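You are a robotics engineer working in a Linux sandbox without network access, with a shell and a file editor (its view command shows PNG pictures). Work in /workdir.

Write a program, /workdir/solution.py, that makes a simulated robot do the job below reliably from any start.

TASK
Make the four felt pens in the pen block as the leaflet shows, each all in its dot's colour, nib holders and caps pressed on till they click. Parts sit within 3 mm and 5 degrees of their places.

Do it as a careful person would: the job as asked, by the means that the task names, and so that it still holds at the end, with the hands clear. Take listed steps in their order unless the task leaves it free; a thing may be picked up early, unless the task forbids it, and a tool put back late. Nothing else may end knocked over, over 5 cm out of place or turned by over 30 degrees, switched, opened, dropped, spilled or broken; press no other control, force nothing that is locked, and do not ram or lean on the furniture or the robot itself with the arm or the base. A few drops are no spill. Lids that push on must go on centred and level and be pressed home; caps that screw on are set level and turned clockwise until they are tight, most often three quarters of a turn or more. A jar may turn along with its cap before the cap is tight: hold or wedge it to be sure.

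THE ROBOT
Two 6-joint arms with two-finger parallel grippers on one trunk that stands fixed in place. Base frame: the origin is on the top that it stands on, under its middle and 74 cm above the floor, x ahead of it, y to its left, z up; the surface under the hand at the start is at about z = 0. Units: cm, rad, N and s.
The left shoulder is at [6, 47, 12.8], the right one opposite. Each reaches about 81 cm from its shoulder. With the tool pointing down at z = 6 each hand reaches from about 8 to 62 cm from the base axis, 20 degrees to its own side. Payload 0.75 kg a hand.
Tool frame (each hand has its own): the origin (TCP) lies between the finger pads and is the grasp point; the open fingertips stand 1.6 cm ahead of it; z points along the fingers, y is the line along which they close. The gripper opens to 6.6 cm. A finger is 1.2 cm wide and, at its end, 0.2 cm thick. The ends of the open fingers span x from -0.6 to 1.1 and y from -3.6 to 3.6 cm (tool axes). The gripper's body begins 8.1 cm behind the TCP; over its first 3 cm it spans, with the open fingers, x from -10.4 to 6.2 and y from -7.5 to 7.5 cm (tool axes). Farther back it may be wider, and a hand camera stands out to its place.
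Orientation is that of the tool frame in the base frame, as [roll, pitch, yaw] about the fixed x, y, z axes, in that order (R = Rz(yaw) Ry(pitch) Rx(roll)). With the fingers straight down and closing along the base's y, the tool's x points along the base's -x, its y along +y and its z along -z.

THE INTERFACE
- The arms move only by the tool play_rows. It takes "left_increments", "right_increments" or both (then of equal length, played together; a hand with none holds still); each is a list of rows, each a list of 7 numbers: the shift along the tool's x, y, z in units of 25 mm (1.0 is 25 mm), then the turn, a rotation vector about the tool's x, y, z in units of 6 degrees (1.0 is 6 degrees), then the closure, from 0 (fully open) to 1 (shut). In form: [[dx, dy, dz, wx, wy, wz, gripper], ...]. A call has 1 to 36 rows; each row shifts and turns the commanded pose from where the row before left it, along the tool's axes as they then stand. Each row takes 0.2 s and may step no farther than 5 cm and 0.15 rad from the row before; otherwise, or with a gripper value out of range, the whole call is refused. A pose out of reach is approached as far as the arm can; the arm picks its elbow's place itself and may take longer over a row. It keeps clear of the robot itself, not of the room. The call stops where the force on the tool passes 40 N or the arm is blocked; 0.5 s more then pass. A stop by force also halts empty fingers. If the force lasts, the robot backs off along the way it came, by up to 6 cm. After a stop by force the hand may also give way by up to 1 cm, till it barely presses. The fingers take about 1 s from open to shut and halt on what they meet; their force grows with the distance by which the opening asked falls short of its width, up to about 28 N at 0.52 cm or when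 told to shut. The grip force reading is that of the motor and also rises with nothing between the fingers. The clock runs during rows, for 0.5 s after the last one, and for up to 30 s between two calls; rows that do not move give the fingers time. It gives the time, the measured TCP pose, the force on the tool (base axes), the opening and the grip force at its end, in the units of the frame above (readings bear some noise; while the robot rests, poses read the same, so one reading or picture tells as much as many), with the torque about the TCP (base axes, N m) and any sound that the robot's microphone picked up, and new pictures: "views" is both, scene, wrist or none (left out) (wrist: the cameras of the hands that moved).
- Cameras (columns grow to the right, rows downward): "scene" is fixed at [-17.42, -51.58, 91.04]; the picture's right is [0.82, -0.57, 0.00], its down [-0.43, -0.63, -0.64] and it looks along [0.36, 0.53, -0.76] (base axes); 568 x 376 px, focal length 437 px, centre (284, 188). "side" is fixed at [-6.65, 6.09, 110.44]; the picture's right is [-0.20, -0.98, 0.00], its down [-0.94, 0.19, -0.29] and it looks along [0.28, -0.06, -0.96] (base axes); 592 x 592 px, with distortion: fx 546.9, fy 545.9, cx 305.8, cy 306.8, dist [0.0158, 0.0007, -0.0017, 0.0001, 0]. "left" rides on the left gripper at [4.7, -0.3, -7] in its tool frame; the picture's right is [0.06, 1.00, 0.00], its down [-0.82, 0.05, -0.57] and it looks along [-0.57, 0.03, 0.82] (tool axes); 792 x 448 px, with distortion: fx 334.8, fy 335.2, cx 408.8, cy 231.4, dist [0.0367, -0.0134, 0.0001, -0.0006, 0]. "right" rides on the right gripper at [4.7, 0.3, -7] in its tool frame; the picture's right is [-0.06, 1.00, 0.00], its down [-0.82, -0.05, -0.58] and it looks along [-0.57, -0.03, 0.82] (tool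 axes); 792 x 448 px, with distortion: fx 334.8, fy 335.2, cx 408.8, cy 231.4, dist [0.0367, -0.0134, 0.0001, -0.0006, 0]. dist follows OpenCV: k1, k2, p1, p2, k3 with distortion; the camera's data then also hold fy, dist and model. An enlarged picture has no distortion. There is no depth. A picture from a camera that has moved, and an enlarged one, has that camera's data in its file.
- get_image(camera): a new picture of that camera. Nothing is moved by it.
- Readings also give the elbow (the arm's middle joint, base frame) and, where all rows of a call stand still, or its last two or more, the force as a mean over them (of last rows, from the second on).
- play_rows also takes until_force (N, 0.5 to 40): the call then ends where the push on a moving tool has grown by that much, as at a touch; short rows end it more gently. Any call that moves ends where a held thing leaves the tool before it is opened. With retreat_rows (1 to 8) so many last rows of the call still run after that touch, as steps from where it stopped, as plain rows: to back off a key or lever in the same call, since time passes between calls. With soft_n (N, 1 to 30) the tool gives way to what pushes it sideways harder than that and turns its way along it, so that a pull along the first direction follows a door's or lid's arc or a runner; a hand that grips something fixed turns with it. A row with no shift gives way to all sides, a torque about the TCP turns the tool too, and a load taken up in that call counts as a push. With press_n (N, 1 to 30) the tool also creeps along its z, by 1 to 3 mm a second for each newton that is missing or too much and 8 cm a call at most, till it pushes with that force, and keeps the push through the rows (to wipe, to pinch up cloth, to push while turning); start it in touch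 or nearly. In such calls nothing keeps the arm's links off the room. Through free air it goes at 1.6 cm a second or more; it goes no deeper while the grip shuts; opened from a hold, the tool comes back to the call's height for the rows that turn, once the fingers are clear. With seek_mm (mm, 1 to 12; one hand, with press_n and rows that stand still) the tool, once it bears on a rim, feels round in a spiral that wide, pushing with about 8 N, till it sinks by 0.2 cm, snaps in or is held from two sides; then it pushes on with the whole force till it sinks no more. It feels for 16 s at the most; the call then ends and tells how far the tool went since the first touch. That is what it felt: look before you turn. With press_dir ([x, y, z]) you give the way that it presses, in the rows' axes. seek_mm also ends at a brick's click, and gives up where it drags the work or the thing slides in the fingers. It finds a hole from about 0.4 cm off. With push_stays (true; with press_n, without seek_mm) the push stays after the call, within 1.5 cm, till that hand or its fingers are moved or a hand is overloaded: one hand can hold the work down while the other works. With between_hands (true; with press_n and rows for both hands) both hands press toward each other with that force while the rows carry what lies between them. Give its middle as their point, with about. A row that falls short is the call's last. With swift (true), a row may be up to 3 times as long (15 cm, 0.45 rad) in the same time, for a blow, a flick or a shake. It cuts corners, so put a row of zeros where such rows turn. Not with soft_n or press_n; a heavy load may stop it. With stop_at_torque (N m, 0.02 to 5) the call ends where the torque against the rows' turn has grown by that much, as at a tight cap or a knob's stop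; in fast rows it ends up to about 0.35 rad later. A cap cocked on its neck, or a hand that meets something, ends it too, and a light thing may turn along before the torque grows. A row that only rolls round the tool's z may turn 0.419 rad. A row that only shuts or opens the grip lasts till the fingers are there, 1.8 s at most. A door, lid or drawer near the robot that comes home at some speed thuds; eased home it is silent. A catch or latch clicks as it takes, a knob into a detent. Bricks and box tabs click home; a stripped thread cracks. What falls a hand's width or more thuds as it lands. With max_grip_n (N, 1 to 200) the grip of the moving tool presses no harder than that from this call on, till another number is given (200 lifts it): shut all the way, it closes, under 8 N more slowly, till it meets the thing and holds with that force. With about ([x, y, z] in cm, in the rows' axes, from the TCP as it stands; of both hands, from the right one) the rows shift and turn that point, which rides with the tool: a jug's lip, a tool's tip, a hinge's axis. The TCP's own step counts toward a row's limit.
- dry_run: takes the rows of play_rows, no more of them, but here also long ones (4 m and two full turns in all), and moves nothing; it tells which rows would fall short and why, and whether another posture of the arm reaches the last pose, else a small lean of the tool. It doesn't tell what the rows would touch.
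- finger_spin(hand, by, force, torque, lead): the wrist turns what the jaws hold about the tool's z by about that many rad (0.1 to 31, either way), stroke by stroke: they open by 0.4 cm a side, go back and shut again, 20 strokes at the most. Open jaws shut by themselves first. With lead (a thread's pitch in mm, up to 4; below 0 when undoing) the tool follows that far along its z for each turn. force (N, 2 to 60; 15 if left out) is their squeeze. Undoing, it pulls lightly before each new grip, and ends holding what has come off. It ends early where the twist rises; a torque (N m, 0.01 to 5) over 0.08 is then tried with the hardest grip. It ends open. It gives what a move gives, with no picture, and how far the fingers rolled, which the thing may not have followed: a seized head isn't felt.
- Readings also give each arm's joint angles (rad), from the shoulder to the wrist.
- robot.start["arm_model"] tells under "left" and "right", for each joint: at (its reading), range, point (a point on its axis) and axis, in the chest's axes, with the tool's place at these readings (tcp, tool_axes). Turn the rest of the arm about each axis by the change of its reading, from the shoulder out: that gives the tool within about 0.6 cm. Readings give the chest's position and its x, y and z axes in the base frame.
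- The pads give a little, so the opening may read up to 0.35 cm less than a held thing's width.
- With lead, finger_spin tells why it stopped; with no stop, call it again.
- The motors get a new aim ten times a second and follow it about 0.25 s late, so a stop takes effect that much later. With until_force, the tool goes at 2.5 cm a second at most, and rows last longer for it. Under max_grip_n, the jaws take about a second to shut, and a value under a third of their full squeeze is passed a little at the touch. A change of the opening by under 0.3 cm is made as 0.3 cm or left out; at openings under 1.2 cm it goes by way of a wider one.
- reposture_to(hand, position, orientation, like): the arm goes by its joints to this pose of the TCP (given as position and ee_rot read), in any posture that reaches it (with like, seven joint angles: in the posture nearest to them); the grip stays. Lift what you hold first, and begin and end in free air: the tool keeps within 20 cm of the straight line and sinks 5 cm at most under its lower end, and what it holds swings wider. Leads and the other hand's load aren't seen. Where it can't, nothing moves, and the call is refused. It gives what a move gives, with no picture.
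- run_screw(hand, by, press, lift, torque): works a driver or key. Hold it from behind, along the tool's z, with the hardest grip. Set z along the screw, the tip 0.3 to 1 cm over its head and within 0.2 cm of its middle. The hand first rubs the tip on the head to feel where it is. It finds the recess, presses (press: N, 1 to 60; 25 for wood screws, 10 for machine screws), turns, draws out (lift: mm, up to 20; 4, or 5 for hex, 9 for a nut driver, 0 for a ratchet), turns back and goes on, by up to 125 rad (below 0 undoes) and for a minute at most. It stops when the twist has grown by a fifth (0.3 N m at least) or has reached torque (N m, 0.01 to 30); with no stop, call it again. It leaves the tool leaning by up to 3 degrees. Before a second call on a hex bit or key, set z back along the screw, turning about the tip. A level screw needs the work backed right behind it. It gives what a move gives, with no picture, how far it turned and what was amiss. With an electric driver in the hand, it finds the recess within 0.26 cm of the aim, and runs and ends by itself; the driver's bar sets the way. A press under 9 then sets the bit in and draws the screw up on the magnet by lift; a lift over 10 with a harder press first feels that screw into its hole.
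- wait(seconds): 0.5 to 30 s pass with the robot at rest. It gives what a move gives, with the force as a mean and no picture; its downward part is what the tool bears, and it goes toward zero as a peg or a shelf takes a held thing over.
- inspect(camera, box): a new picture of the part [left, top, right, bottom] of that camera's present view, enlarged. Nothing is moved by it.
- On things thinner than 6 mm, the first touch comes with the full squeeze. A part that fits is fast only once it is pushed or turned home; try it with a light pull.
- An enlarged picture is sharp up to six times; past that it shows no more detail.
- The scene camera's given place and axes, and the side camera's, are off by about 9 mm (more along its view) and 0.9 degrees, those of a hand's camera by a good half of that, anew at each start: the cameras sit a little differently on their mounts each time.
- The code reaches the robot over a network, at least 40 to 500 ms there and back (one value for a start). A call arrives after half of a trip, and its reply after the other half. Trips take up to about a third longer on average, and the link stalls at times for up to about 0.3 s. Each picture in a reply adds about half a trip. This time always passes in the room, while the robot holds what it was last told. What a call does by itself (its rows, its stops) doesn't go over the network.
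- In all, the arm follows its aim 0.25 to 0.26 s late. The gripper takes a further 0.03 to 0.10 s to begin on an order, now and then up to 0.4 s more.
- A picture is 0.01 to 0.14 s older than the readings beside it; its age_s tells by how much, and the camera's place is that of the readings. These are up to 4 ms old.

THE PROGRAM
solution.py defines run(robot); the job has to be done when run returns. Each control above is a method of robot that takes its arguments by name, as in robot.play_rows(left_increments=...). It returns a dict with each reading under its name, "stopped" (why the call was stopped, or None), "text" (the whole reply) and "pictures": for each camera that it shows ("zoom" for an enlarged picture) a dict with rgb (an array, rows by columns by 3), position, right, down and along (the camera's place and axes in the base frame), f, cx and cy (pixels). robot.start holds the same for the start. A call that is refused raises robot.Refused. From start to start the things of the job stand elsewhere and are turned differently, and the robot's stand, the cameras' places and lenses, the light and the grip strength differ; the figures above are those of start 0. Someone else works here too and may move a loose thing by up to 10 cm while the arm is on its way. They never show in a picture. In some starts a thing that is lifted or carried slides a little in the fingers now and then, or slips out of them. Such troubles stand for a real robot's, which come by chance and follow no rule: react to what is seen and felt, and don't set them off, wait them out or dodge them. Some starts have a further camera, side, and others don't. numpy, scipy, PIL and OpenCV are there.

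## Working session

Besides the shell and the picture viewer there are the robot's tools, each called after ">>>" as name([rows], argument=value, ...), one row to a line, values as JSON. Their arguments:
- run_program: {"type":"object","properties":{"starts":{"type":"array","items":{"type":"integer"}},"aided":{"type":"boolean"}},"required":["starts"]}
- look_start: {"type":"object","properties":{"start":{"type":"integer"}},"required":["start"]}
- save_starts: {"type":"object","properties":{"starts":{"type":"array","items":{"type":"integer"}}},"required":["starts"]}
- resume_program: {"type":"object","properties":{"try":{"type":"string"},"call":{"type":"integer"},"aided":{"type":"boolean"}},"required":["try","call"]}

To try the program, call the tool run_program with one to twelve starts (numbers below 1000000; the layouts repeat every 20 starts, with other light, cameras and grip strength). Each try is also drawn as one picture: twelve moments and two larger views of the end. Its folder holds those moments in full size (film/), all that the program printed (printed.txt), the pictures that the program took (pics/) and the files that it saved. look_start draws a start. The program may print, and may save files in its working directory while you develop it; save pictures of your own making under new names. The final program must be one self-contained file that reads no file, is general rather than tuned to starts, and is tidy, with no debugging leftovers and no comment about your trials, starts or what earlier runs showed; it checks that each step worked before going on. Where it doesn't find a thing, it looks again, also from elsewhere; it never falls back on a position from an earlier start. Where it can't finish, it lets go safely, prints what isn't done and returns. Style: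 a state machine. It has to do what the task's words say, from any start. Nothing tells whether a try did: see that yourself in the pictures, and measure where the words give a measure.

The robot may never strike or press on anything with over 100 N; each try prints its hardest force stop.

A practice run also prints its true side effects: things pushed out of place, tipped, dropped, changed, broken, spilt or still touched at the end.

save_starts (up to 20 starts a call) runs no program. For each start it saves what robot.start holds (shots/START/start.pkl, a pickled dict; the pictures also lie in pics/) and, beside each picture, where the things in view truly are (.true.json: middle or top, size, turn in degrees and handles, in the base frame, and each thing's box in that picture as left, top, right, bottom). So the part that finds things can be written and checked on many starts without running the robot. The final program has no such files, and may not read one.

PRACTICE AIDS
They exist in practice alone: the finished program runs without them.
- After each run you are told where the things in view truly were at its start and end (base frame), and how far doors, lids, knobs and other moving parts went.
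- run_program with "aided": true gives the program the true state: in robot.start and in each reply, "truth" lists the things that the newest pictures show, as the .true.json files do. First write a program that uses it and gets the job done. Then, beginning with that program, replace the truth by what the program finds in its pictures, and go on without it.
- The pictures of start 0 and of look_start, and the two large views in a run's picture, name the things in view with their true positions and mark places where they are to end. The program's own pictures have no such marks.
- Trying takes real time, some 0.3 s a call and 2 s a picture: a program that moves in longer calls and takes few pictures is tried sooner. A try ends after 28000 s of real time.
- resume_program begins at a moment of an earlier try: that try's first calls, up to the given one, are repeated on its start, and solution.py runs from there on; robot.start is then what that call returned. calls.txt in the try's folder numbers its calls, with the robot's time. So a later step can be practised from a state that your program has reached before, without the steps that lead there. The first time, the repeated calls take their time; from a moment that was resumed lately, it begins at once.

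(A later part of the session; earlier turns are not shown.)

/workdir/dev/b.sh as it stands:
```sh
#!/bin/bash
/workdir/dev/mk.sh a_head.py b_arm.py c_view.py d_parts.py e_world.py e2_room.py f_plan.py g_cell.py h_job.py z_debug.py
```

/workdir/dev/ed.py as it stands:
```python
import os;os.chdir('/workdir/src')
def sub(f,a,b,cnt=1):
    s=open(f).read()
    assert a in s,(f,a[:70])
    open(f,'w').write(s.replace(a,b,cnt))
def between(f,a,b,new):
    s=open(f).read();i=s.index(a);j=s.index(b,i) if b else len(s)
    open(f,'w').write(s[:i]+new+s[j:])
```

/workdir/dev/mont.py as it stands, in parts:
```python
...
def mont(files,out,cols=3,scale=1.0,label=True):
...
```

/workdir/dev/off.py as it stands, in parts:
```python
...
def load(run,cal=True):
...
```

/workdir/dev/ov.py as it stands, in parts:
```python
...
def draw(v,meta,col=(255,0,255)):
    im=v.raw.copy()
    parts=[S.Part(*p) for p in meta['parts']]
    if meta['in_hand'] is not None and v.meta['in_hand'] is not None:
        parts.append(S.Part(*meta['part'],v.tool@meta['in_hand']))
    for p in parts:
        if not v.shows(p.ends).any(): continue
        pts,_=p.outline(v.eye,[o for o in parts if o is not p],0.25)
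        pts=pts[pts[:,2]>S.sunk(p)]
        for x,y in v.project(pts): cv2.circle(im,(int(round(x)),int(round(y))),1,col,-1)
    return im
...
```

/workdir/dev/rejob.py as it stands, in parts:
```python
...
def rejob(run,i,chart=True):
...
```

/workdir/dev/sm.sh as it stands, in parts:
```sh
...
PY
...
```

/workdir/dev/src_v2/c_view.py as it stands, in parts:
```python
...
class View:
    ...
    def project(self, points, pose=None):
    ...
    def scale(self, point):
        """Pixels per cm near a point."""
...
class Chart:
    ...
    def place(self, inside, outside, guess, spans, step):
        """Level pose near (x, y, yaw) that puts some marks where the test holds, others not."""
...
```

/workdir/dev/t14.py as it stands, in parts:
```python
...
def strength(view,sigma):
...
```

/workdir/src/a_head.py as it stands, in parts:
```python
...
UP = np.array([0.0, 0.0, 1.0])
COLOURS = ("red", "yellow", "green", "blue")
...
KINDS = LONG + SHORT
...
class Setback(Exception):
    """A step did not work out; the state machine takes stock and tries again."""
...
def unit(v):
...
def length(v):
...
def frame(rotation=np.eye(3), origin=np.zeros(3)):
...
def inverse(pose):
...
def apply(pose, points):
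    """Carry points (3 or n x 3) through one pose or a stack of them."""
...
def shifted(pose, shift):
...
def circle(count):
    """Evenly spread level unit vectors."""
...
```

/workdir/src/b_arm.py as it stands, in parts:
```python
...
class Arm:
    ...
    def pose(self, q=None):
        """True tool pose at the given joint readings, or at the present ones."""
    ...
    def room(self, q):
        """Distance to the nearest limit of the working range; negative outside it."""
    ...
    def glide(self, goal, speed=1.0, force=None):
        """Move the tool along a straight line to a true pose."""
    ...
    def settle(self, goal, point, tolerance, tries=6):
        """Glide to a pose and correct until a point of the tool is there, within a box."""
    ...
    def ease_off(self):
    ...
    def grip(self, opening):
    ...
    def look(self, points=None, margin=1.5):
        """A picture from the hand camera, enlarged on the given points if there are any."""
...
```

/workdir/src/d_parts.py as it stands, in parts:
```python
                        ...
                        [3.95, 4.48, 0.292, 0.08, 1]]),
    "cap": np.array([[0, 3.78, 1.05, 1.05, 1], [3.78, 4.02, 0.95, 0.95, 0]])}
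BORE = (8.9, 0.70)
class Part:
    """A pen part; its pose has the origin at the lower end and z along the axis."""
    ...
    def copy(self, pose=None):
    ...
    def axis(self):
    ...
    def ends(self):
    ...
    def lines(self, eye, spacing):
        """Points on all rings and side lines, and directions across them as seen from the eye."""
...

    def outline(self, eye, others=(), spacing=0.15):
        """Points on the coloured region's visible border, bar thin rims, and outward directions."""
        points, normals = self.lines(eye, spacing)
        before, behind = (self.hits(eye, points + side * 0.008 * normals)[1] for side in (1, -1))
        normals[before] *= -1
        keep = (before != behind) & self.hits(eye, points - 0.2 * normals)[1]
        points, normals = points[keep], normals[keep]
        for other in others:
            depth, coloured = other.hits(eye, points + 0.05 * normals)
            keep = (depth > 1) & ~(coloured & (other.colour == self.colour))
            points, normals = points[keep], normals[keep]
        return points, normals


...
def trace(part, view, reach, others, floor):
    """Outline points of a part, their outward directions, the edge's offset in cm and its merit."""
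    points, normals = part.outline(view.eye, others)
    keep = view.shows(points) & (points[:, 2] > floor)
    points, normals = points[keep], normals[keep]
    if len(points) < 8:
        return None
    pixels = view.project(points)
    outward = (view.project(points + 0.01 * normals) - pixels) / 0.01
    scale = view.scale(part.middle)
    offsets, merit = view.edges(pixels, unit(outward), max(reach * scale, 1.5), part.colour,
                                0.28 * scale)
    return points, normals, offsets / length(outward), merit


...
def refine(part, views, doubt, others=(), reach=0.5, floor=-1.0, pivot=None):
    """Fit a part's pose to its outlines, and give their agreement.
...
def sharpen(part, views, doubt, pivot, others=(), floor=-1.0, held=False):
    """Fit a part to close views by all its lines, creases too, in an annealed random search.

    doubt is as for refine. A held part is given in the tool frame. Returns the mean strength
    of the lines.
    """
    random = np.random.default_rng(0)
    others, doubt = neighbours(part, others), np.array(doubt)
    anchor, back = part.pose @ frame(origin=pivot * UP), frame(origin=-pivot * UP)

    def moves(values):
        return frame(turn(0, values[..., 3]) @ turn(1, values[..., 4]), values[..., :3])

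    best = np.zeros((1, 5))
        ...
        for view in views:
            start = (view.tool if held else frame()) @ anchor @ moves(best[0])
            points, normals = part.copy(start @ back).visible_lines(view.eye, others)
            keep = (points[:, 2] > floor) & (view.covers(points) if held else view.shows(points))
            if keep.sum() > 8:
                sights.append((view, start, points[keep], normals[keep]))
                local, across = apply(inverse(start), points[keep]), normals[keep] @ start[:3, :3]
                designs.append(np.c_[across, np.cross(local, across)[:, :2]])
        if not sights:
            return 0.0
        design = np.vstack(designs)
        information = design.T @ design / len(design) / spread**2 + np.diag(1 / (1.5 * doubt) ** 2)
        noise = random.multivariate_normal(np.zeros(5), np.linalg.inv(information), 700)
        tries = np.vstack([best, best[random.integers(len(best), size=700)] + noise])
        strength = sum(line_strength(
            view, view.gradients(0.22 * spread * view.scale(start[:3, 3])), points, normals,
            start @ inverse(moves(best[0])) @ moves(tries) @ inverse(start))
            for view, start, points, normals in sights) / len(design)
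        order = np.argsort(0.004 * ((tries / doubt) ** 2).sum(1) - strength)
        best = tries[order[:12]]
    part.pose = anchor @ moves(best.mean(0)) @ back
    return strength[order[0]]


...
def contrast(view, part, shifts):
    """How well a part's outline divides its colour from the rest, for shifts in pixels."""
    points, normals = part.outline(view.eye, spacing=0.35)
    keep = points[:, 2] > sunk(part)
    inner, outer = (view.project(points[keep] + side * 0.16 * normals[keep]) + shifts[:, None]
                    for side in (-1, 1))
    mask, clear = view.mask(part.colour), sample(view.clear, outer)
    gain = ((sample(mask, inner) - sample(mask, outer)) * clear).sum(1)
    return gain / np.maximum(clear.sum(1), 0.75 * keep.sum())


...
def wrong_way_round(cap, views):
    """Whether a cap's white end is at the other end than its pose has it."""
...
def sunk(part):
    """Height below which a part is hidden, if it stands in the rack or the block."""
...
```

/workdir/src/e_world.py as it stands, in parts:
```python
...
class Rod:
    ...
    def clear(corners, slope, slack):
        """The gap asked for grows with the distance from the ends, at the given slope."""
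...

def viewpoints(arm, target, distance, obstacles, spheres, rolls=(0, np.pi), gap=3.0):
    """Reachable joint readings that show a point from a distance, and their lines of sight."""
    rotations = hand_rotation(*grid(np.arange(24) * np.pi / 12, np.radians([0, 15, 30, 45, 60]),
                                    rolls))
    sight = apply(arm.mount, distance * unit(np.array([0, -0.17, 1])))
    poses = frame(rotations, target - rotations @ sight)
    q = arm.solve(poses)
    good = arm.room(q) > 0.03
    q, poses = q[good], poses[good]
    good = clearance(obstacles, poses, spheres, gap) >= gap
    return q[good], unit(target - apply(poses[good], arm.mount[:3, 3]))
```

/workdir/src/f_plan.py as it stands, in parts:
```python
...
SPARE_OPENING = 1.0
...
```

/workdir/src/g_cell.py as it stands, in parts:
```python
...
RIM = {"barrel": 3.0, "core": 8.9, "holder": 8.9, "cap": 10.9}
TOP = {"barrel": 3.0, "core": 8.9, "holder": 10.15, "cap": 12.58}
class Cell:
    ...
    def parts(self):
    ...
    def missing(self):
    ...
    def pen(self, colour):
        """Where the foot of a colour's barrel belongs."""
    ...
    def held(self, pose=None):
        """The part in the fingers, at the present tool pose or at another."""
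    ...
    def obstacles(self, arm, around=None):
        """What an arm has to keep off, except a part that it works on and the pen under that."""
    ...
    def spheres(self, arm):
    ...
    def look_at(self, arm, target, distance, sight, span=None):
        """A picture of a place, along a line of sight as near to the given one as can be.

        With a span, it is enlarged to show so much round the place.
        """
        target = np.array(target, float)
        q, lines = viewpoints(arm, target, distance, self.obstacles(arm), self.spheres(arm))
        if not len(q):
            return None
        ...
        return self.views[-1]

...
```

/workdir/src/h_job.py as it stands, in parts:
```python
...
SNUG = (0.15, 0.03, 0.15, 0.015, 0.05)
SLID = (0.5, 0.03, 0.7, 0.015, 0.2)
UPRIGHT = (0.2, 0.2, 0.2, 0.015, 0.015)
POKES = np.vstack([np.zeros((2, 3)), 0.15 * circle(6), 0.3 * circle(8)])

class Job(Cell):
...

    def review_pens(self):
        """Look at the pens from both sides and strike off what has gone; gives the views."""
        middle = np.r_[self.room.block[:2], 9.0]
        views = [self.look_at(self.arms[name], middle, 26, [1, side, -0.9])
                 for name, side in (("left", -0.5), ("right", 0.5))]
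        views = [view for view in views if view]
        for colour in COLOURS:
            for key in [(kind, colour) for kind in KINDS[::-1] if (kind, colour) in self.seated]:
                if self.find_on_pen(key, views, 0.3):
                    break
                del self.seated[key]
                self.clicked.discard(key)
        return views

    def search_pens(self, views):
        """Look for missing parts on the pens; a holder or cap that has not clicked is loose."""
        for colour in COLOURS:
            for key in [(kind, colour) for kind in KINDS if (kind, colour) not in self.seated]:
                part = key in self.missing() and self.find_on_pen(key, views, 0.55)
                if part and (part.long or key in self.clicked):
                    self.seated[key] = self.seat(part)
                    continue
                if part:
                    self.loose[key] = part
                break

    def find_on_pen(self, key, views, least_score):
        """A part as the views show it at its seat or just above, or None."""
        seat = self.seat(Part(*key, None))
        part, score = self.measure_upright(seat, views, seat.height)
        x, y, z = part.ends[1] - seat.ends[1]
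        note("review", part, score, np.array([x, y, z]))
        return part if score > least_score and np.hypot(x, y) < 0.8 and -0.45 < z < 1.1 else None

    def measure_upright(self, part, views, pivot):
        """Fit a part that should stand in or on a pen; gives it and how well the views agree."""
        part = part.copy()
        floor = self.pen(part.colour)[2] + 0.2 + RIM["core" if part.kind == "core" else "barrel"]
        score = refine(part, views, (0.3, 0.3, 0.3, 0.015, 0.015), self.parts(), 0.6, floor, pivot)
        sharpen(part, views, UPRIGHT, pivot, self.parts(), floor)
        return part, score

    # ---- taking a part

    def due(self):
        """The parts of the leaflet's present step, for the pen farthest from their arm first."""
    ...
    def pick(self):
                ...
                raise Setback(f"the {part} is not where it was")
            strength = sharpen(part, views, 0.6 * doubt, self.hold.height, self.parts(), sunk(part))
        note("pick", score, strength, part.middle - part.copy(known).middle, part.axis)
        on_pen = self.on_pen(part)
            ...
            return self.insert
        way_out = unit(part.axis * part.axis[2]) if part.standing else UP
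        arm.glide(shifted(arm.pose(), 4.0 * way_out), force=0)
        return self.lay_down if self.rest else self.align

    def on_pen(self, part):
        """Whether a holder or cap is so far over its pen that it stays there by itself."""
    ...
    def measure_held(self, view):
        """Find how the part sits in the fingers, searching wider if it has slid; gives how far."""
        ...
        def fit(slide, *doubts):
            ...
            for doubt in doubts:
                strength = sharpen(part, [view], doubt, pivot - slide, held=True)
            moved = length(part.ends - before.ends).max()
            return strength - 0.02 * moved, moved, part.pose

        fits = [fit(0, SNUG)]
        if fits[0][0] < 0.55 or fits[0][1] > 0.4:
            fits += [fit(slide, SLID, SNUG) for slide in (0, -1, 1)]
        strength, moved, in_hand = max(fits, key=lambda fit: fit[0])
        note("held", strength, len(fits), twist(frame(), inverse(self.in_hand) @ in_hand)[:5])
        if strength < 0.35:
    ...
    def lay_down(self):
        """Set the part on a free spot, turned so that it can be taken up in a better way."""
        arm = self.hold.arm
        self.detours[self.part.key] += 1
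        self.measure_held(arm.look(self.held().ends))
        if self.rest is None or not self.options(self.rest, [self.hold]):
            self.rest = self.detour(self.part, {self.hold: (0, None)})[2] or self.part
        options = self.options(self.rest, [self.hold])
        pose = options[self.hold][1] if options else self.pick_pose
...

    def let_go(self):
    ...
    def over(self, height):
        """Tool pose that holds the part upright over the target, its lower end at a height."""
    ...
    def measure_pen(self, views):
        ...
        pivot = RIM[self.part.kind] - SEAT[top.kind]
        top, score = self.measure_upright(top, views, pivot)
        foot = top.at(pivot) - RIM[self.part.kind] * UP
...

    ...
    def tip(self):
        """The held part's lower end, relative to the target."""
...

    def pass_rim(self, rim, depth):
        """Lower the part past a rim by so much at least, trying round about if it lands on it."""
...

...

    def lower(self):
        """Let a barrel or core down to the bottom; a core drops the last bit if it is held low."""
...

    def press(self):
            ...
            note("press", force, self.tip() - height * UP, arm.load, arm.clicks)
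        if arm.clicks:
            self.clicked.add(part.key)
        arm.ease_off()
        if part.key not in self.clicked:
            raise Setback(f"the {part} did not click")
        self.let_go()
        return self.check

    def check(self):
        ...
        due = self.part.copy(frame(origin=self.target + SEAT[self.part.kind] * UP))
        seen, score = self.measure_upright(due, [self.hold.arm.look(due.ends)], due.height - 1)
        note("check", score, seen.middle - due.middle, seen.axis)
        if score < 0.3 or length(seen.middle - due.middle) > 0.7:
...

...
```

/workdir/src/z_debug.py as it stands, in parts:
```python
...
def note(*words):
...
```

```bash
cd /workdir/dev; cp -r ../src src_v3; python3 - <<'EOF'
from ed import *
sub('d_parts.py','''    "cap": np.array([[0, 3.78, 1.05, 1.05, 1], [3.78, 4.02, 0.95, 0.95, 0]])}''',
'''    "cap": np.array([[0, 3.775, 1.05, 1.035, 1], [3.775, 3.92, 0.965, 0.965, 0],
                     [3.92, 4.025, 0.965, 0.86, 0]])}''')
sub('d_parts.py','''    def outline(self, eye, others=(), spacing=0.15):
        """Points on the coloured region's visible border, bar thin rims, and outward directions."""
        points, normals = self.lines(eye, spacing)
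''','''    def outline(self, view, others=(), spacing=0.15):
        """Points on the coloured region's visible border, bar thin rims, and outward directions."""
        eye, thin = view.eye, min(2.5 / view.scale(self.middle), 0.2)
        points, normals = self.lines(eye, spacing)
''')
sub('d_parts.py','points - 0.2 * normals)[1]','points - thin * normals)[1]')
sub('d_parts.py','part.outline(view.eye, others)','part.outline(view, others)')
sub('d_parts.py','part.outline(view.eye, spacing=0.35)','part.outline(view, spacing=0.35)')
sub('d_parts.py','np.maximum(clear.sum(1), 0.75 * keep.sum())','np.maximum(clear.sum(1), max(0.75 * keep.sum(), 1))')
sub('d_parts.py','''    doubt is as for refine. A held part is given in the tool frame. Returns the mean strength
    of the lines.
''','''    doubt is as for refine. A held part is given in the tool frame. Returns the mean strength
    of the lines and the number of points on them.
''')
sub('d_parts.py','''        if not sights:
            return 0.0
''','''        if not sights:
            return 0.0, 0
''')
sub('d_parts.py','    return strength[order[0]]','    return strength[order[0]], len(design)')
EOF
sed -i 's/p.outline(v.eye,/p.outline(v,/' ov.py; ./b.sh
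cat > t28.py <<'EOF'
from rejob import *
import glob
for run in sys.argv[1:]:
    L,arms,V=load('/workdir/runs/'+run);cur=None
    for i,v in enumerate(V):
        m=v.meta
        if m['in_hand'] is None or v.tag=='check' or m['part'] is None: cur=None;continue
        if cur is None: cur=m['in_hand'];n=0
        n+=1
        if n>4: continue
        before=Part(*m['part'],cur);pivot=apply(inverse(cur),UP)[2]
        def fit(slide,*doubts):
            part=before.copy(before.pose@frame(origin=slide*UP))
            for d in doubts: s,c=sharpen(part,[v],d,pivot-slide,held=True)
            return s,c,length(part.ends-before.ends).max(),part.pose
        F=[fit(0,SNUG)]+[fit(s,SLID,SNUG) for s in (0,-1,1)]
        far=[f for f in F[1:] if length(f[3][:3,3]-F[0][3][:3,3])>0.2]
        b=max(far,key=lambda f:(f[0]-.3)*f[1],default=(0,0,0));b2=max(far,key=lambda f:f[0],default=(0,0,0))
        if F[0][0]<0.55 or F[0][2]>0.3 or b2[0]>F[0][0]-0.03 or (b[0]-.3)*b[1]>0.85*(F[0][0]-.3)*F[0][1]:
            print(run[-2:],i,n,m['part'][1][0]+m['part'][0],'snug %.2f %d mv%.2f sup %.0f'%(*F[0][:3],(F[0][0]-.3)*F[0][1]),'| far %.2f %d mv%.2f sup %.0f'%(*b[:3],(b[0]-.3)*b[1]),'| %.2f %d mv%.2f'%b2[:3],flush=True)
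        cur=max(F[:1]+[f for f in F if (f[0]-.3)*f[1]>1.2*(F[0][0]-.3)*F[0][1]],key=lambda f:(f[0]-.3)*f[1])[3]
EOF
(python3 t28.py 016_start24 016_start25 016_start26 015_start20 015_start21 > /tmp/a.txt &  python3 t28.py 016_start27 016_start28 016_start29 015_start22 015_start23 > /tmp/b.txt; wait); cat /tmp/a.txt /tmp/b.txt
```

```text
2053 ../solution.py
24 67 3 ycore snug 0.72 194 mv0.02 sup 82 | far 0.72 195 mv0.29 sup 82 | 0.72 195 mv0.29
24 72 2 rcore snug 0.77 194 mv0.04 sup 91 | far 0.72 194 mv1.84 sup 81 | 0.72 194 mv1.84
25 108 1 gholder snug 0.64 189 mv0.30 sup 65 | far 0.00 0 mv0.00 sup -0 | 0.00 0 mv0.00
26 70 2 gcore snug 0.68 190 mv0.01 sup 72 | far 0.63 195 mv2.19 sup 63 | 0.63 195 mv2.19
26 71 3 gcore snug 0.67 190 mv0.06 sup 70 | far 0.67 189 mv0.41 sup 70 | 0.67 189 mv0.41
26 76 2 ycore snug 0.74 194 mv0.04 sup 85 | far 0.69 194 mv1.85 sup 75 | 0.69 194 mv1.85
26 353 1 ycap snug 0.54 206 mv0.07 sup 50 | far 0.00 0 mv0.00 sup -0 | 0.00 0 mv0.00
20 28 1 bbarrel snug 0.65 249 mv0.83 sup 87 | far 0.00 0 mv0.00 sup -0 | 0.00 0 mv0.00
20 35 1 gbarrel snug 0.66 256 mv0.34 sup 91 | far 0.00 0 mv0.00 sup -0 | 0.00 0 mv0.00
20 53 1 bcore snug 0.73 193 mv0.13 sup 83 | far 0.67 194 mv1.58 sup 72 | 0.67 194 mv1.58
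20 59 1 gcore snug 0.70 194 mv0.13 sup 78 | far 0.71 194 mv0.30 sup 79 | 0.71 194 mv0.30
20 60 2 gcore snug 0.74 194 mv0.03 sup 85 | far 0.68 194 mv2.04 sup 73 | 0.68 194 mv2.04
20 65 1 ycore snug 0.73 194 mv0.10 sup 83 | far 0.66 194 mv1.42 sup 70 | 0.66 194 mv1.42
20 66 2 ycore snug 0.75 194 mv0.02 sup 87 | far 0.69 194 mv1.56 sup 76 | 0.69 194 mv1.56
20 108 1 rcap snug 0.69 214 mv0.09 sup 83 | far 0.66 206 mv0.40 sup 74 | 0.66 206 mv0.40
20 109 2 rcap snug 0.70 214 mv0.05 sup 86 | far 0.69 210 mv0.27 sup 82 | 0.69 210 mv0.27
21 46 1 gbarrel snug 0.68 255 mv0.30 sup 97 | far 0.00 0 mv0.00 sup -0 | 0.00 0 mv0.00
21 76 1 ycore snug 0.68 194 mv0.13 sup 73 | far 0.62 194 mv1.40 sup 62 | 0.62 194 mv1.40
27 85 1 gholder snug 0.60 187 mv0.31 sup 56 | far 0.00 0 mv0.00 sup -0 | 0.00 0 mv0.00bash:  5405 Killed                     python3 t28.py 016_start27 016_start28 016_start29 015_start22 015_start23 > /tmp/b.txt
```

```bash
cd /workdir/dev; free -m | head -2; grep -h review ../runs/016_start27/notes.txt | awk '{printf "%s %s %s %s %s %s %s %s| ", $1,$3,$4,$5,$6,$7,$8,$9} NR%4==0{print ""}' | head -30; echo; grep -E "SETB|found|== pick" ../runs/015_start22/notes.txt | cut -c1-100 | head -40; ./sm.sh 016 | sed -n '/start29/,$p' | cut -c1-150
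```

```text
               total        used        free      shared  buff/cache   available
Mem:            3984         328        3587          13         289        3655
v120 red cap 0.91 [-0.20 0.02 -0.39] | v120 yellow holder 0.97 [ 0.06 -0.07 -0.12]| v120 green holder 0.97 [-0.01 -0.02 -0.08] | v120 blue holder 0.95 [-0.00 0.00 -0.21] | 
v143 red cap 0.81 [-0.38 0.02 -0.78] | v143 red holder 0.68 [-0.06 0.13 -0.24] | v143 yellow cap 0.98 [-0.01 0.04 -0.08] | v143 green holder 0.38 [0.20 0.08 0.64] | 
v143 blue holder 0.99 [-0.00 0.03 -0.21] | v143 red cap 0.81 [-0.38 0.02 -0.78] | v143 green cap 0.85 [-0.04 0.04 -0.04] | v172 red holder 0.70 [-0.14 0.01 0.02] | 
v172 yellow cap 0.94 [ 0.04 0.06 -0.08]| v172 green cap 0.97 [-0.07 0.03 0.01] | v172 blue cap 0.97 [ 0.12 0.03 -0.26]| v172 red cap 0.85 [-0.26 0.02 -0.54] | 
v195 red holder 0.69 [-0.06 0.01 0.03] | v195 yellow cap 0.98 [-0.00 0.06 -0.04] | v195 green cap 0.99 [-0.05 0.05 -0.03] | v195 blue cap 1.00 [ 0.13 0.05 -0.33]| 
v195 red cap 0.85 [-0.19 0.02 -0.45] | v209 red holder 0.64 [-0.14 -0.00 -0.43] | v209 yellow cap 0.98 [ 0.01 0.03 -0.06]| v209 green cap 0.97 [-0.03 0.02 -0.03] | 
v209 blue cap 1.00 [ 0.11 0.03 -0.27]| v209 red cap 0.70 [-0.51 -0.01 -0.87] | v232 red holder 0.63 [-0.31 0.02 -0.16] | v232 yellow cap 0.97 [ 0.01 0.03 -0.03]| 
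v232 green cap 0.99 [-0.07 0.04 0.02] | v232 blue cap 1.00 [ 0.14 0.03 -0.34]| v232 red cap 0.69 [-0.52 -0.04 -0.83] | v246 red holder 0.64 [-0.05 0.05 -0.24] | 
v246 yellow cap 0.97 [0.00 0.04 0.01] | v246 green cap 1.00 [-0.04 0.06 0.01] | v246 blue cap 1.00 [ 0.16 0.04 -0.31]| 
v37 found [('cap', 'yellow')] [26.60 31.46 -0.03] [ 27.20 -33.24   0.00] [45.60 -4.79  0.02] (np.flo
v37 == pick blue barrel cpu 19 left lean 15 roll 0 h 7.0
v43 == pick green barrel cpu 22 left lean 0 roll 0 h 7.0
v49 == pick yellow barrel cpu 26 left lean 0 roll 0 h 7.0
v56 == pick red barrel cpu 29 left lean 0 roll 0 h 7.0
v62 == pick blue core cpu 32 left lean 25 roll 0 h 8.9
v68 == pick green core cpu 35 left lean 15 roll 0 h 8.9
v74 == pick yellow core cpu 38 left lean 0 roll 0 h 8.9
v80 == pick red core cpu 41 left lean 0 roll 0 h 8.9
v86 == pick red holder cpu 44 right lean 55 roll 3 h 1.1
v88 SETBACK the right arm stopped: stopped in row 4 (right hand): the force on the tool passed its l
v111 found [('cap', 'yellow'), ('cap', 'green')] [26.35 31.21  0.00] [ 28.05 -36.64   0.03] [45.60 -
v111 == pick red holder cpu 56 right lean 65 roll 3 h 1.5
v113 SETBACK the right arm stopped: stopped in row 3 (right hand): the force on the tool passed its 
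v136 found [('cap', 'yellow'), ('cap', 'green')] [26.60 31.46  0.00] [ 28.00 -36.14   0.03] [45.60 -
v136 == pick yellow holder cpu 70 right lean 45 roll 3 h 0.8
v142 == pick green holder cpu 73 right lean 45 roll 3 h 0.8
v148 == pick blue holder cpu 78 right lean 15 roll 3 h 1.1
v153 SETBACK the blue barrel is not where it was
v155 SETBACK the blue barrel is not where it was
v156 SETBACK the right arm stopped: stopped in row 17 (right hand): the force on the tool passed its
v157 == pick blue holder cpu 100 right lean 0 roll 0 h 1.5
v158 SETBACK the blue holder is not where it was
v181 found [('cap', 'yellow'), ('cap', 'green')] [26.35 31.71 -0.03] [ 28.00 -36.59   0.03] [45.85 -
v181 == pick blue barrel cpu 114 right lean 90 roll 3 h 7.0
v183 SETBACK the right arm stopped: stopped in row 6 (right hand): the held thing left the tool; the
v206 found [('core', 'blue'), ('cap', 'yellow'), ('cap', 'green')] [26.35 31.46 -0.03] [ 28.00 -36.6
v206 == pick blue barrel cpu 129 right lean 90 roll 0 h 7.0
v209 == pick blue barrel cpu 131 right lean 65 roll 3 h 7.0
v215 SETBACK the blue core is not to be seen
v229 found [] [26.60 31.21 -0.03] [ 28.00 -36.54   0.03] [45.60 -5.04  0.00] (np.float64(67.5), np.f
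v229 == pick blue holder cpu 144 right lean 78 roll 3 h 1.1
v235 == pick red holder cpu 152 right lean 105 roll 0 h 1.1
v238 == pick red holder cpu 154 left lean 45 roll 3 h 1.1
v244 == pick yellow cap cpu 159 right lean 15 roll 3 h 2.3
v250 == pick green cap cpu 163 right lean 15 roll 3 h 2.3
v256 == pick blue cap cpu 166 right lean 65 roll 3 h 2.3
v262 == pick red cap cpu 172 right lean 90 roll 3 h 2.3
v264 SETBACK the red cap is not in the fingers
v275 found [] [26.35 31.46 -0.02] [ 28.00 -36.59   0.03] [45.60 -5.04 -0.01] (np.float64(67.5), np.f
== 016_start29 v341 cpu 158.98
   v28 closer blue holder [ 24.29 -41.28   2.40] True | 
   v84 settled [ 0.37 -0.08 -0.02] 1.80 | yho:r65^
   v85 held 0.74 4 [ 0.12 -0.03 -0.52 -0.04 -0.01] | yho:r65^
   v87 press 22 [0.15 0.14 0.18] 24.50 0 | yho:r65^
   v87 press 26 [ 0.04  0.07 -0.19] 25.10 1 | yho:r65^
   v93 poke 8.90 [-0.07  0.12  0.50] [0.25 0.12 0.03] 9.10 | gho:r55^
   v106 pick 0.43 0.55 [-0.07 -0.64 -0.12] [0.04 1.00 0.01] | rca:r35^
   v106 settled [-0.09 -0.03  0.49] 5.90 | rca:r35^
   v107 held 0.78 4 [-0.33  0.00  0.55 -0.02  0.02] | rca:r35^
   v111 pick 0.00 | yca:r25^
   v111 SETBACK the yellow cap is not where it was | yca:r25^
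   v129 pick 0.00 | gca:r15^
   v129 SETBACK the green cap is not where it was | gca:r15^
   v142 pick 0.00 | gca:r25^
   v142 SETBACK the green cap is not where it was | gca:r25^
   v179 pick 0.00 | bca:r15^
   v179 SETBACK the blue cap is not where it was | bca:r15^
   v202 found [('cap', 'blue')] [31.37 35.83  0.39] [ 33.02 -31.12   0.04] [51.12  8.58  0.00] (np.float64(74.0), np.float64(-63 | bca:r15^
   v202 SETBACK the blue cap is not to be seen | bca:r15^
   v225 found [('cap', 'blue')] [31.62 35.83  0.36] [ 33.02 -31.12   0.04] [51.12  8.83  0.02] (np.float64(73.25), np.float64(-6 | bca:r15^
   v225 SETBACK the blue cap is not to be seen | bca:r15^
   v248 found [('cap', 'blue')] [31.37 35.58  0.38] [ 33.12 -31.07   0.05] [51.37  8.33  0.00] (np.float64(73.0), np.float64(-63 | bca:r15^
   v248 SETBACK the blue cap is not to be seen | bca:r15^
   v260 pick 0.00 | bca:l15^
   v260 SETBACK the blue cap is not where it was | bca:l15^
   v283 found [('cap', 'red'), ('cap', 'blue')] [31.62 35.58  0.41] [ 33.12 -31.17   0.05] [51.12  8.33  0.00] (np.float64(73.0) | bca:l15^
   v283 SETBACK the red cap is not to be seen | bca:l15^
   v295 pick 0.00 | rca:l15^
   v295 SETBACK the red cap is not where it was | rca:l15^
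   v318 found [('cap', 'red'), ('cap', 'blue')] [31.37 36.08  0.39] [ 33.02 -31.12   0.04] [51.12  8.33  0.02] (np.float64(73.5) | rca:l15^
   v318 SETBACK the red cap is not to be seen | rca:l15^
   v341 found [('cap', 'red'), ('cap', 'blue')] [31.37 35.58  0.41] [ 33.07 -31.12   0.04] [51.12  8.08  0.02] (np.float64(73.0) | rca:l15^
   v341 SETBACK the red cap is not to be seen | rca:l15^
   bba:l15 gba:l0 yba:l0 rba:l0 bco:l15 gco:l15 yco:l0 rco:l0 rho:r45^ yho:r65^ gho:r55^ bho:r105^* bho:r45^ rca:r35^ yca:r25^ yca:r35^ gca:r15^ gca:r
```

```bash
cd /workdir/runs/015_start22; ls; tail -30 printed.txt | cut -c1-250; sed -n '/^v86 == pick/,/^v88 == rec/p' notes.txt | cut -c1-160; sed -n '/^v148 == pick/,/^v158 == rec/p' notes.txt | cut -c1-160; cat ../../dev/truth.py
```

```text
calls.txt
film
film.png
log.pkl
notes.txt
pics
printed.txt
solution.py
Setback: the right arm stopped: stopped in row 4 (right hand): the force on the tool passed its limit at 40 N (the readings are from after the stop); the commanded pose is now the measured one.
Setback: the right arm stopped: stopped in row 3 (right hand): the force on the tool passed its limit at 48 N (the readings are from after the stop); the commanded pose is now the measured one.
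Setback: the blue barrel is not where it was.
Setback: the blue barrel is not where it was.
Setback: the right arm stopped: stopped in row 17 (right hand): the force on the tool passed its limit at 40 N (the readings are from after the stop); the commanded pose is now the measured one.
Setback: the blue holder is not where it was.
Setback: the right arm stopped: stopped in row 6 (right hand): the held thing left the tool; the commanded pose is now the measured one.
Setback: the blue core is not to be seen.
Setback: the red cap is not in the fingers.
All four pens are made.
v86 == pick red holder cpu 44 right lean 55 roll 3 h 1.1
v88 pick 0.74 0.75 [-0.13  0.13  0.05] [ 0.50 -0.84 -0.20]
v88 SETBACK the right arm stopped: stopped in row 4 (right hand): the force on the tool passed its limit at 40 N (the readings are from after the stop); the com
v88 == recover red holder cpu 45 
v148 == pick blue holder cpu 78 right lean 15 roll 3 h 1.1
v150 pick 0.94 0.56 [ 0.35  0.18 -0.83] [-0.01 -0.01  1.00]
v150 settled [ 0.18  0.07 -0.07] -2.90
v150 lookouts [-0.00 -2.00  0.00] 0.92 [-4.16 -1.72  0.00] 0.76
v151 held 0.55 4 [-1.32 -0.10 -1.39 -0.03  0.11]
v151 lookouts [-0.00 -3.00  0.00] 0.88 [-5.54 -2.30  0.00] 0.69
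v152 held 0.51 4 [ 0.02 -0.00  0.28  0.00 -0.01]
v153 held 0.53 4 [-0.02  0.00 -0.01 -0.00 -0.00]
v153 pen 0.01 [-0.39 -0.00 -0.26] [-0.01 -0.01  1.00]
v153 SETBACK the blue barrel is not where it was
v153 == recover blue holder cpu 86 
v153 lookouts [-0.00 -3.00  0.00] 0.88 [-5.54 -2.30  0.00] 0.69
v154 held 0.52 4 [ 0.00 -0.01 -0.08 -0.00 -0.01]
v155 held 0.52 4 [0.00 0.00 0.02 0.00 0.01]
v155 pen 0.01 [-0.33 -0.07 -0.27] [-0.00 -0.01  1.00]
v155 SETBACK the blue barrel is not where it was
v155 == recover blue holder cpu 90 
v155 == lay_down blue holder cpu 90 
v156 held 0.47 4 [0.01 0.00 0.08 0.00 0.00]
v156 SETBACK the right arm stopped: stopped in row 17 (right hand): the force on the tool passed its limit at 40 N (the readings are from after the stop); the c
v156 == recover blue holder cpu 94 
v156 == lay_down blue holder cpu 94 
v157 held 0.41 4 [ 1.42  0.02  0.75  0.00 -0.08]
v157 ways [7.8, 2.6]
v157 == pick blue holder cpu 100 right lean 0 roll 0 h 1.5
v158 pick 0.31
v158 SETBACK the blue holder is not where it was
v158 == recover blue holder cpu 100 
import json,glob
def truth(i):
    d={}
    for f in glob.glob(f'/workdir/shots/{i}/pics/*.true.json'):
        for t in json.load(open(f))['things']: d[t['name']]=t
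    return d
if __name__=='__main__':
  for i in range(20):
    d=truth(i)
    print('---',i,len(d))
    print('  ',' | '.join(f"{k[:1]}{k.split()[-1][:1]} {d[k]['centre'][0]},{d[k]['centre'][1]}" for k in sorted(d) if 'barrel' in k or 'core' in k), [d[k]['yaw'] for k in d if 'barrel' in k][:1])
    print('  ',' | '.join(f"{k[:1]}{k.split()[-1][:1]} {d[k]['centre']} y{d[k]['yaw']:.0f} t{d[k]['tilt']}" for k in sorted(d) if 'nib' in k))
    print('  ',' | '.join(f"{k[:1]}{k.split()[-1][:1]} {d[k]['centre']} y{d[k]['yaw']:.0f} t{d[k]['tilt']}" for k in sorted(d) if 'cap' in k))
    print('  ',[k for k in d if not any(w in k for w in ['barrel','core','nib','cap'])])
```

```bash
cd /workdir/dev; python3 ov.py 015_start22 147,149-153,156,157,168 0.5 3
```

```text
(no output)
```

View /tmp/ov.png

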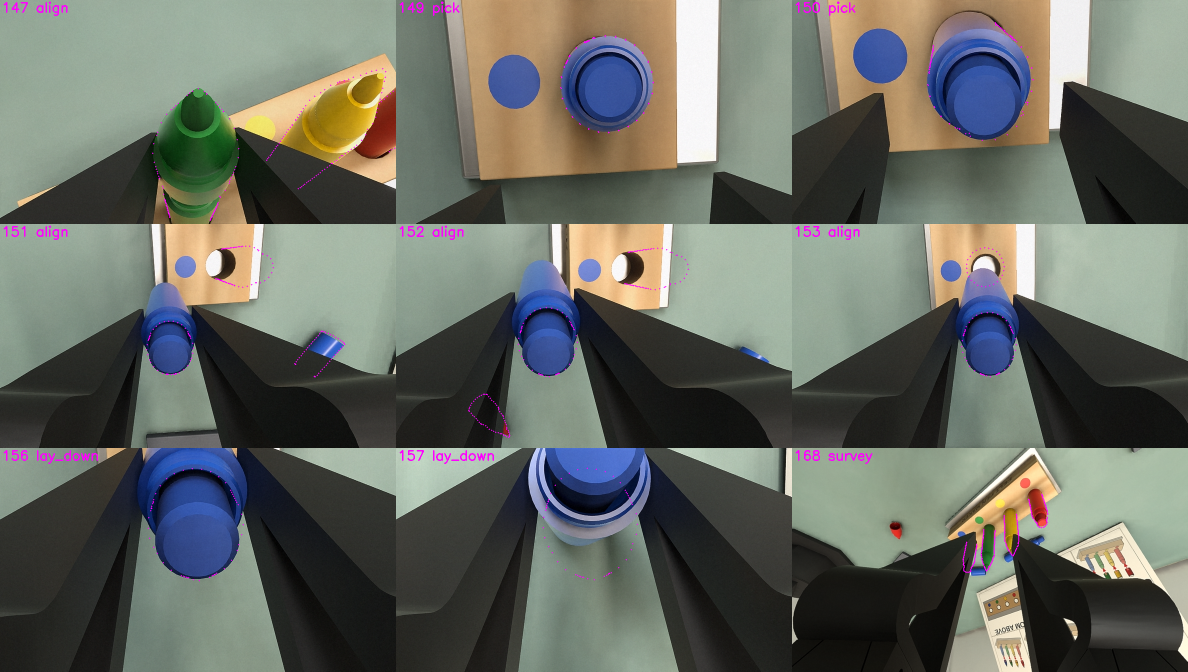

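```bash
cd /workdir/dev; cat > t29.py <<'EOF'
from rejob import *
i=int(sys.argv[2])
j,a,V,L=rejob(sys.argv[1],i,False)
views=V[i-1:i+1];ims=[v.raw.copy() for v in views]
for colour in j.dots:
    for kind in KINDS:
        seat=j.seat(Part(kind,colour,None));p,s=j.measure_upright(seat,views,seat.height)
        print(colour,kind,(kind,colour) in j.seated,'%.2f'%s,p.ends[1]-seat.ends[1],p.axis)
        if kind==sys.argv[3]:
            for v,im in zip(views,ims):
                for x,y in v.project(seat.outline(v,[],0.25)[0]): cv2.circle(im,(int(round(x)),int(round(y))),1,(255,0,255),-1)
mont(ims,'/tmp/ov.png',2,1.0)
EOF
python3 t29.py 016_start27 143 cap
```

```text
red barrel True 0.94 [-0.01  0.01 -0.31] [0.01 0.00 1.00]
red core True 0.00 [0.00 0.00 0.00] [0.00 0.00 1.00]
red holder True 1.00 [-0.02  0.09 -0.25] [-0.00  0.01  1.00]
red cap True 0.81 [-0.39  0.03 -0.72] [-0.00 -0.00  1.00]
yellow barrel True 0.90 [ 0.07 -0.02  0.09] [-0.00 -0.01  1.00]
yellow core True 0.00 [ 0.07 -0.48 -0.12] [-0.00 -0.00  1.00]
yellow holder True 0.96 [-0.04  0.06 -0.11] [-0.00  0.01  1.00]
yellow cap True 0.97 [-0.00  0.03 -0.08] [-0.01  0.00  1.00]
green barrel True 0.49 [0.14 0.09 0.05] [0.00 0.00 1.00]
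green core True 0.00 [ 0.25 -0.36  0.06] [-0.00 -0.00  1.00]
green holder True 0.38 [0.18 0.07 0.67] [0.01 0.00 1.00]
green cap False 0.85 [-0.05  0.04 -0.04] [-0.00  0.00  1.00]
blue barrel True 0.97 [0.71 0.08 0.36] [-0.00  0.00  1.00]
blue core True 0.00 [-0.38 -0.40 -0.26] [-0.01 -0.00  1.00]
blue holder True 0.99 [-0.00  0.03 -0.21] [-0.00 -0.00  1.00]
blue cap False 0.14 [ 0.03  0.18 -0.11] [-0.00  0.02  1.00]
```

View /tmp/ov.png

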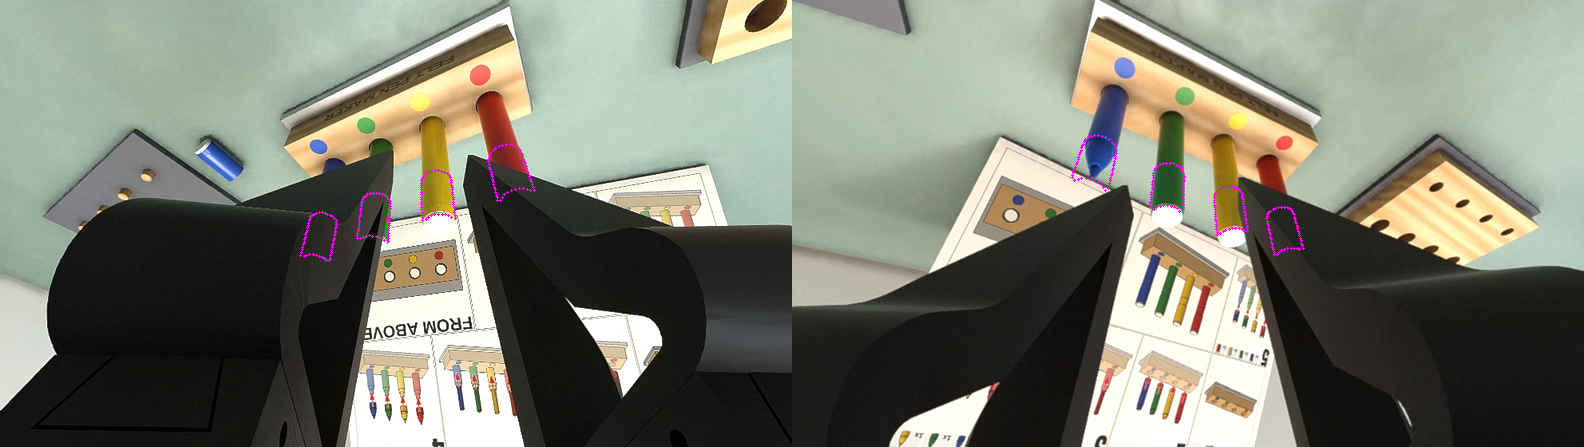

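```bash
cd /workdir/dev; python3 - <<'EOF'
from ed import *
sub('e_world.py','''def viewpoints(arm, target, distance, obstacles, spheres, rolls=(0, np.pi), gap=3.0):
    """Reachable joint readings that show a point from a distance, and their lines of sight."""
''','''def viewpoints(arm, target, distance, obstacles, spheres, rolls=(0, np.pi), gap=3.0, slope=0.17):
    """Reachable joint readings that show a point from a distance, and their lines of sight.

    The point lies at a slope above the camera's axis.
    """
''')
sub('e_world.py','np.array([0, -0.17, 1])','np.array([0, -slope, 1])')
sub('g_cell.py','''        With a span, it is enlarged to show so much round the place.
        """
        target = np.array(target, float)
        q, lines = viewpoints(arm, target, distance, self.obstacles(arm), self.spheres(arm))
''','''        With a span, it is enlarged to show so much round the place, well above the fingers.
        """
        target = np.array(target, float)
        q, lines = viewpoints(arm, target, distance, self.obstacles(arm), self.spheres(arm),
                              slope=0.36 if span else 0.17)
''')
between('h_job.py','    def review_pens(self):','    # ---- taking a part','''    def review_pens(self):
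        """Look at the pens from both sides and strike off what has gone; gives the views."""
        middle = np.r_[self.room.block[:2], 11.0]
        views = [self.look_at(self.arms[name], middle, 27, [1, side, -1], 10)
                 for name, side in (("left", -0.4), ("right", 0.4))]
        views = [view for view in views if view]
        for colour in COLOURS if views else ():
            for level in range(len(KINDS))[::-1]:
                key = KINDS[level], colour
                if key in self.seated:
                    if any(self.find_on_pen((kind, colour), views) for kind in KINDS[level:][:2]):
                        break
                    del self.seated[key]
        return views

    def search_pens(self, views):
        """Look for missing parts on the pens; a holder or cap that has not clicked is loose."""
        for colour in COLOURS:
            for key in [(kind, colour) for kind in KINDS if (kind, colour) not in self.seated]:
                part = key in self.missing() and self.find_on_pen(key, views)
                if part and (part.long or key in self.clicked):
                    self.seated[key] = self.seat(part)
                    continue
                if part:
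                    self.loose[key] = part
                break

    def find_on_pen(self, key, views):
        """A part as the views show it at its seat or just above, or None."""
        seat, recorded = self.seat(Part(*key, None)), key in self.seated
        part, score = self.measure_upright(seat, views, seat.height, 0.1 if recorded else 0.3)
        x, y, z = part.ends[1] - seat.ends[1]
        note("review", part, score, np.array([x, y, z]))
        likely = score > (0.35 if recorded else 0.55)
        return part if likely and np.hypot(x, y) < 0.8 and -0.6 < z < 1.2 else None

    def measure_upright(self, part, views, pivot, height_doubt):
        """Fit a part that should stand in or on a pen; gives it and how well the views agree."""
        part, doubt = part.copy(), np.array([0.3, 0.3, height_doubt, 0.015, 0.015])
        floor = self.pen(part.colour)[2] + 0.2 + RIM["core" if part.kind == "core" else "barrel"]
        score = refine(part, views, doubt, self.parts(), 0.6, floor, pivot)
        sharpen(part, views, doubt * [0.7, 0.7, 0.7, 1, 1], pivot, self.parts(), floor)
        return part, score

''')
sub('h_job.py','UPRIGHT = (0.2, 0.2, 0.2, 0.015, 0.015)\n','')
sub('h_job.py','self.measure_upright(top, views, pivot)','self.measure_upright(top, views, pivot, 0.04)')
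sub('h_job.py','''        seen, score = self.measure_upright(due, [self.hold.arm.look(due.ends)], due.height - 1)
''','''        seen, score = self.measure_upright(due, [self.hold.arm.look(due.ends)], due.height - 1, 0.3)
''')
sub('h_job.py','''                strength = sharpen(part, [view], doubt, pivot - slide, held=True)
            moved = length(part.ends - before.ends).max()
            return strength - 0.02 * moved, moved, part.pose

        fits = [fit(0, SNUG)]
        if fits[0][0] < 0.55 or fits[0][1] > 0.4:
            fits += [fit(slide, SLID, SNUG) for slide in (0, -1, 1)]
        strength, moved, in_hand = max(fits, key=lambda fit: fit[0])
''','''                strength, count = sharpen(part, [view], doubt, pivot - slide, held=True)
            moved = length(part.ends - before.ends).max()
            return (strength - 0.3 - 0.02 * moved) * count, strength, moved, part.pose

        fits = [fit(0, SNUG)]
        if fits[0][1] < 0.55 or fits[0][2] > 0.4:
            fits += [fit(slide, SLID, SNUG) for slide in (0, -1, 1)]
        _, strength, moved, in_hand = max(fits, key=lambda fit: fit[0])
''')
sub('h_job.py','''            strength = sharpen(part, views, 0.6 * doubt, self.hold.height, self.parts(), sunk(part))
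''','''            strength = sharpen(part, views, 0.6 * doubt, self.hold.height, self.parts(), sunk(part))[0]
''')
sub('h_job.py','''        way_out = unit(part.axis * part.axis[2]) if part.standing else UP
''','''        self.clicked.discard(part.key)
        way_out = unit(part.axis * part.axis[2]) if part.standing else UP
''')
sub('h_job.py','''        arm = self.hold.arm
        arm.grip(2 * self.part.radius + SPARE_OPENING)
        self.in_hand = None
''','''        arm = self.hold.arm
        if arm.clicks and self.on_pen(self.held()):
            self.clicked.add(self.part.key)
        arm.grip(2 * self.part.radius + SPARE_OPENING)
        self.in_hand, arm.clicks = None, 0
''')
sub('h_job.py','''        if arm.clicks:
            self.clicked.add(part.key)
        arm.ease_off()
        if part.key not in self.clicked:
            raise Setback(f"the {part} did not click")
        self.let_go()
''','''        arm.ease_off()
        self.let_go()
        if part.key not in self.clicked:
            raise Setback(f"the {part} did not click")
''')
between('h_job.py','    def pass_rim(','    def lower(self)','''    def poke(self, rim, offset, pushes):
        """Lower the part by each of some depths past a rim; gives whether it follows far enough."""
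        arm = self.hold.arm
        arm.settle(shifted(self.over(rim + 0.4), offset), self.in_hand[:3, 3], (0.08, 0.08, 0.25), 4)
        above = self.tip() - rim * UP
        for depth, enough in pushes:
            arm.glide(shifted(self.over(rim - depth), offset), 0.3, force=0)
            note("poke", rim, above, self.tip() - rim * UP, arm.load)
            if self.tip()[2] < rim - enough:
                return True
            if arm.load > 6:
                break
        return False

    def pass_rim(self, rim, pushes):
        """Get the part's lower end past a rim, trying round about if it lands on it."""
        arm = self.hold.arm
        for offset in POKES:
            if self.poke(rim, offset, pushes):
                self.target = self.target + offset
                return True
            arm.glide(shifted(self.over(rim + 0.4), offset), 0.6, force=0)
            self.measure_held(arm.look(self.held().ends))
        return False

    def insert(self):
        """Start the part into its hole or onto its neck; a holder first has to pass the core."""
        kind = self.part.kind
        self.hold.arm.clicks = 0
        rim = RIM[kind] if self.part.long else TOP[kind]
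        if not self.on_pen(self.held()) and not self.pass_rim(rim, FREE_ENTRY):
            raise Setback(f"the {self.part} does not go in")
        if kind == "holder":
            self.pass_rim(RIM[kind], ONTO_BEAD)
        return self.lower if self.part.long else self.press

''')
sub('h_job.py','POKES = np.vstack','''FREE_ENTRY, ONTO_BEAD = ((0.8, 0.38), (1.4, 0.7)), ((0.8, 0.15),)
POKES = np.vstack''')
EOF
./b.sh
cat > t30.py <<'EOF'
# replay pick measurements for caps, and measure_pen with the tight height
from rejob import *
for run in sys.argv[1:]:
    j,a,V,L=rejob(run,40,False)
    for i,v in enumerate(V):
        m=v.meta;parts=[Part(*p) for p in m['parts']]
        if v.tag=='pick' and m['part'][0]=='cap':
            p=[p for p in parts if p.key==m['part']]
            if not p: continue
            p=p[0];k=p.middle;doubt=np.array([0.4, 0.4, 0.3, 0.02, 0.02] if p.standing else [0.3, 0.4, 0.4, 0.1, 0.06])
            s=refine(p,[v],doubt,parts,0.6,sunk(p));w=wrong_way_round(p,[v]);st=sharpen(p,[v],0.6*doubt,2.3,parts,sunk(p))[0]
            print(run[-2:],i,m['part'][1][0],'S' if p.standing else 'L','%.2f %.2f'%(s,st),'W' if w else '',p.middle-k,end=' | ')
    print()
EOF
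python3 t30.py 016_start24 016_start26 016_start27 016_start28 016_start29
```

```text
2071 ../solution.pybash:  5546 Killed                     python3 t30.py 016_start24 016_start26 016_start27 016_start28 016_start29
```

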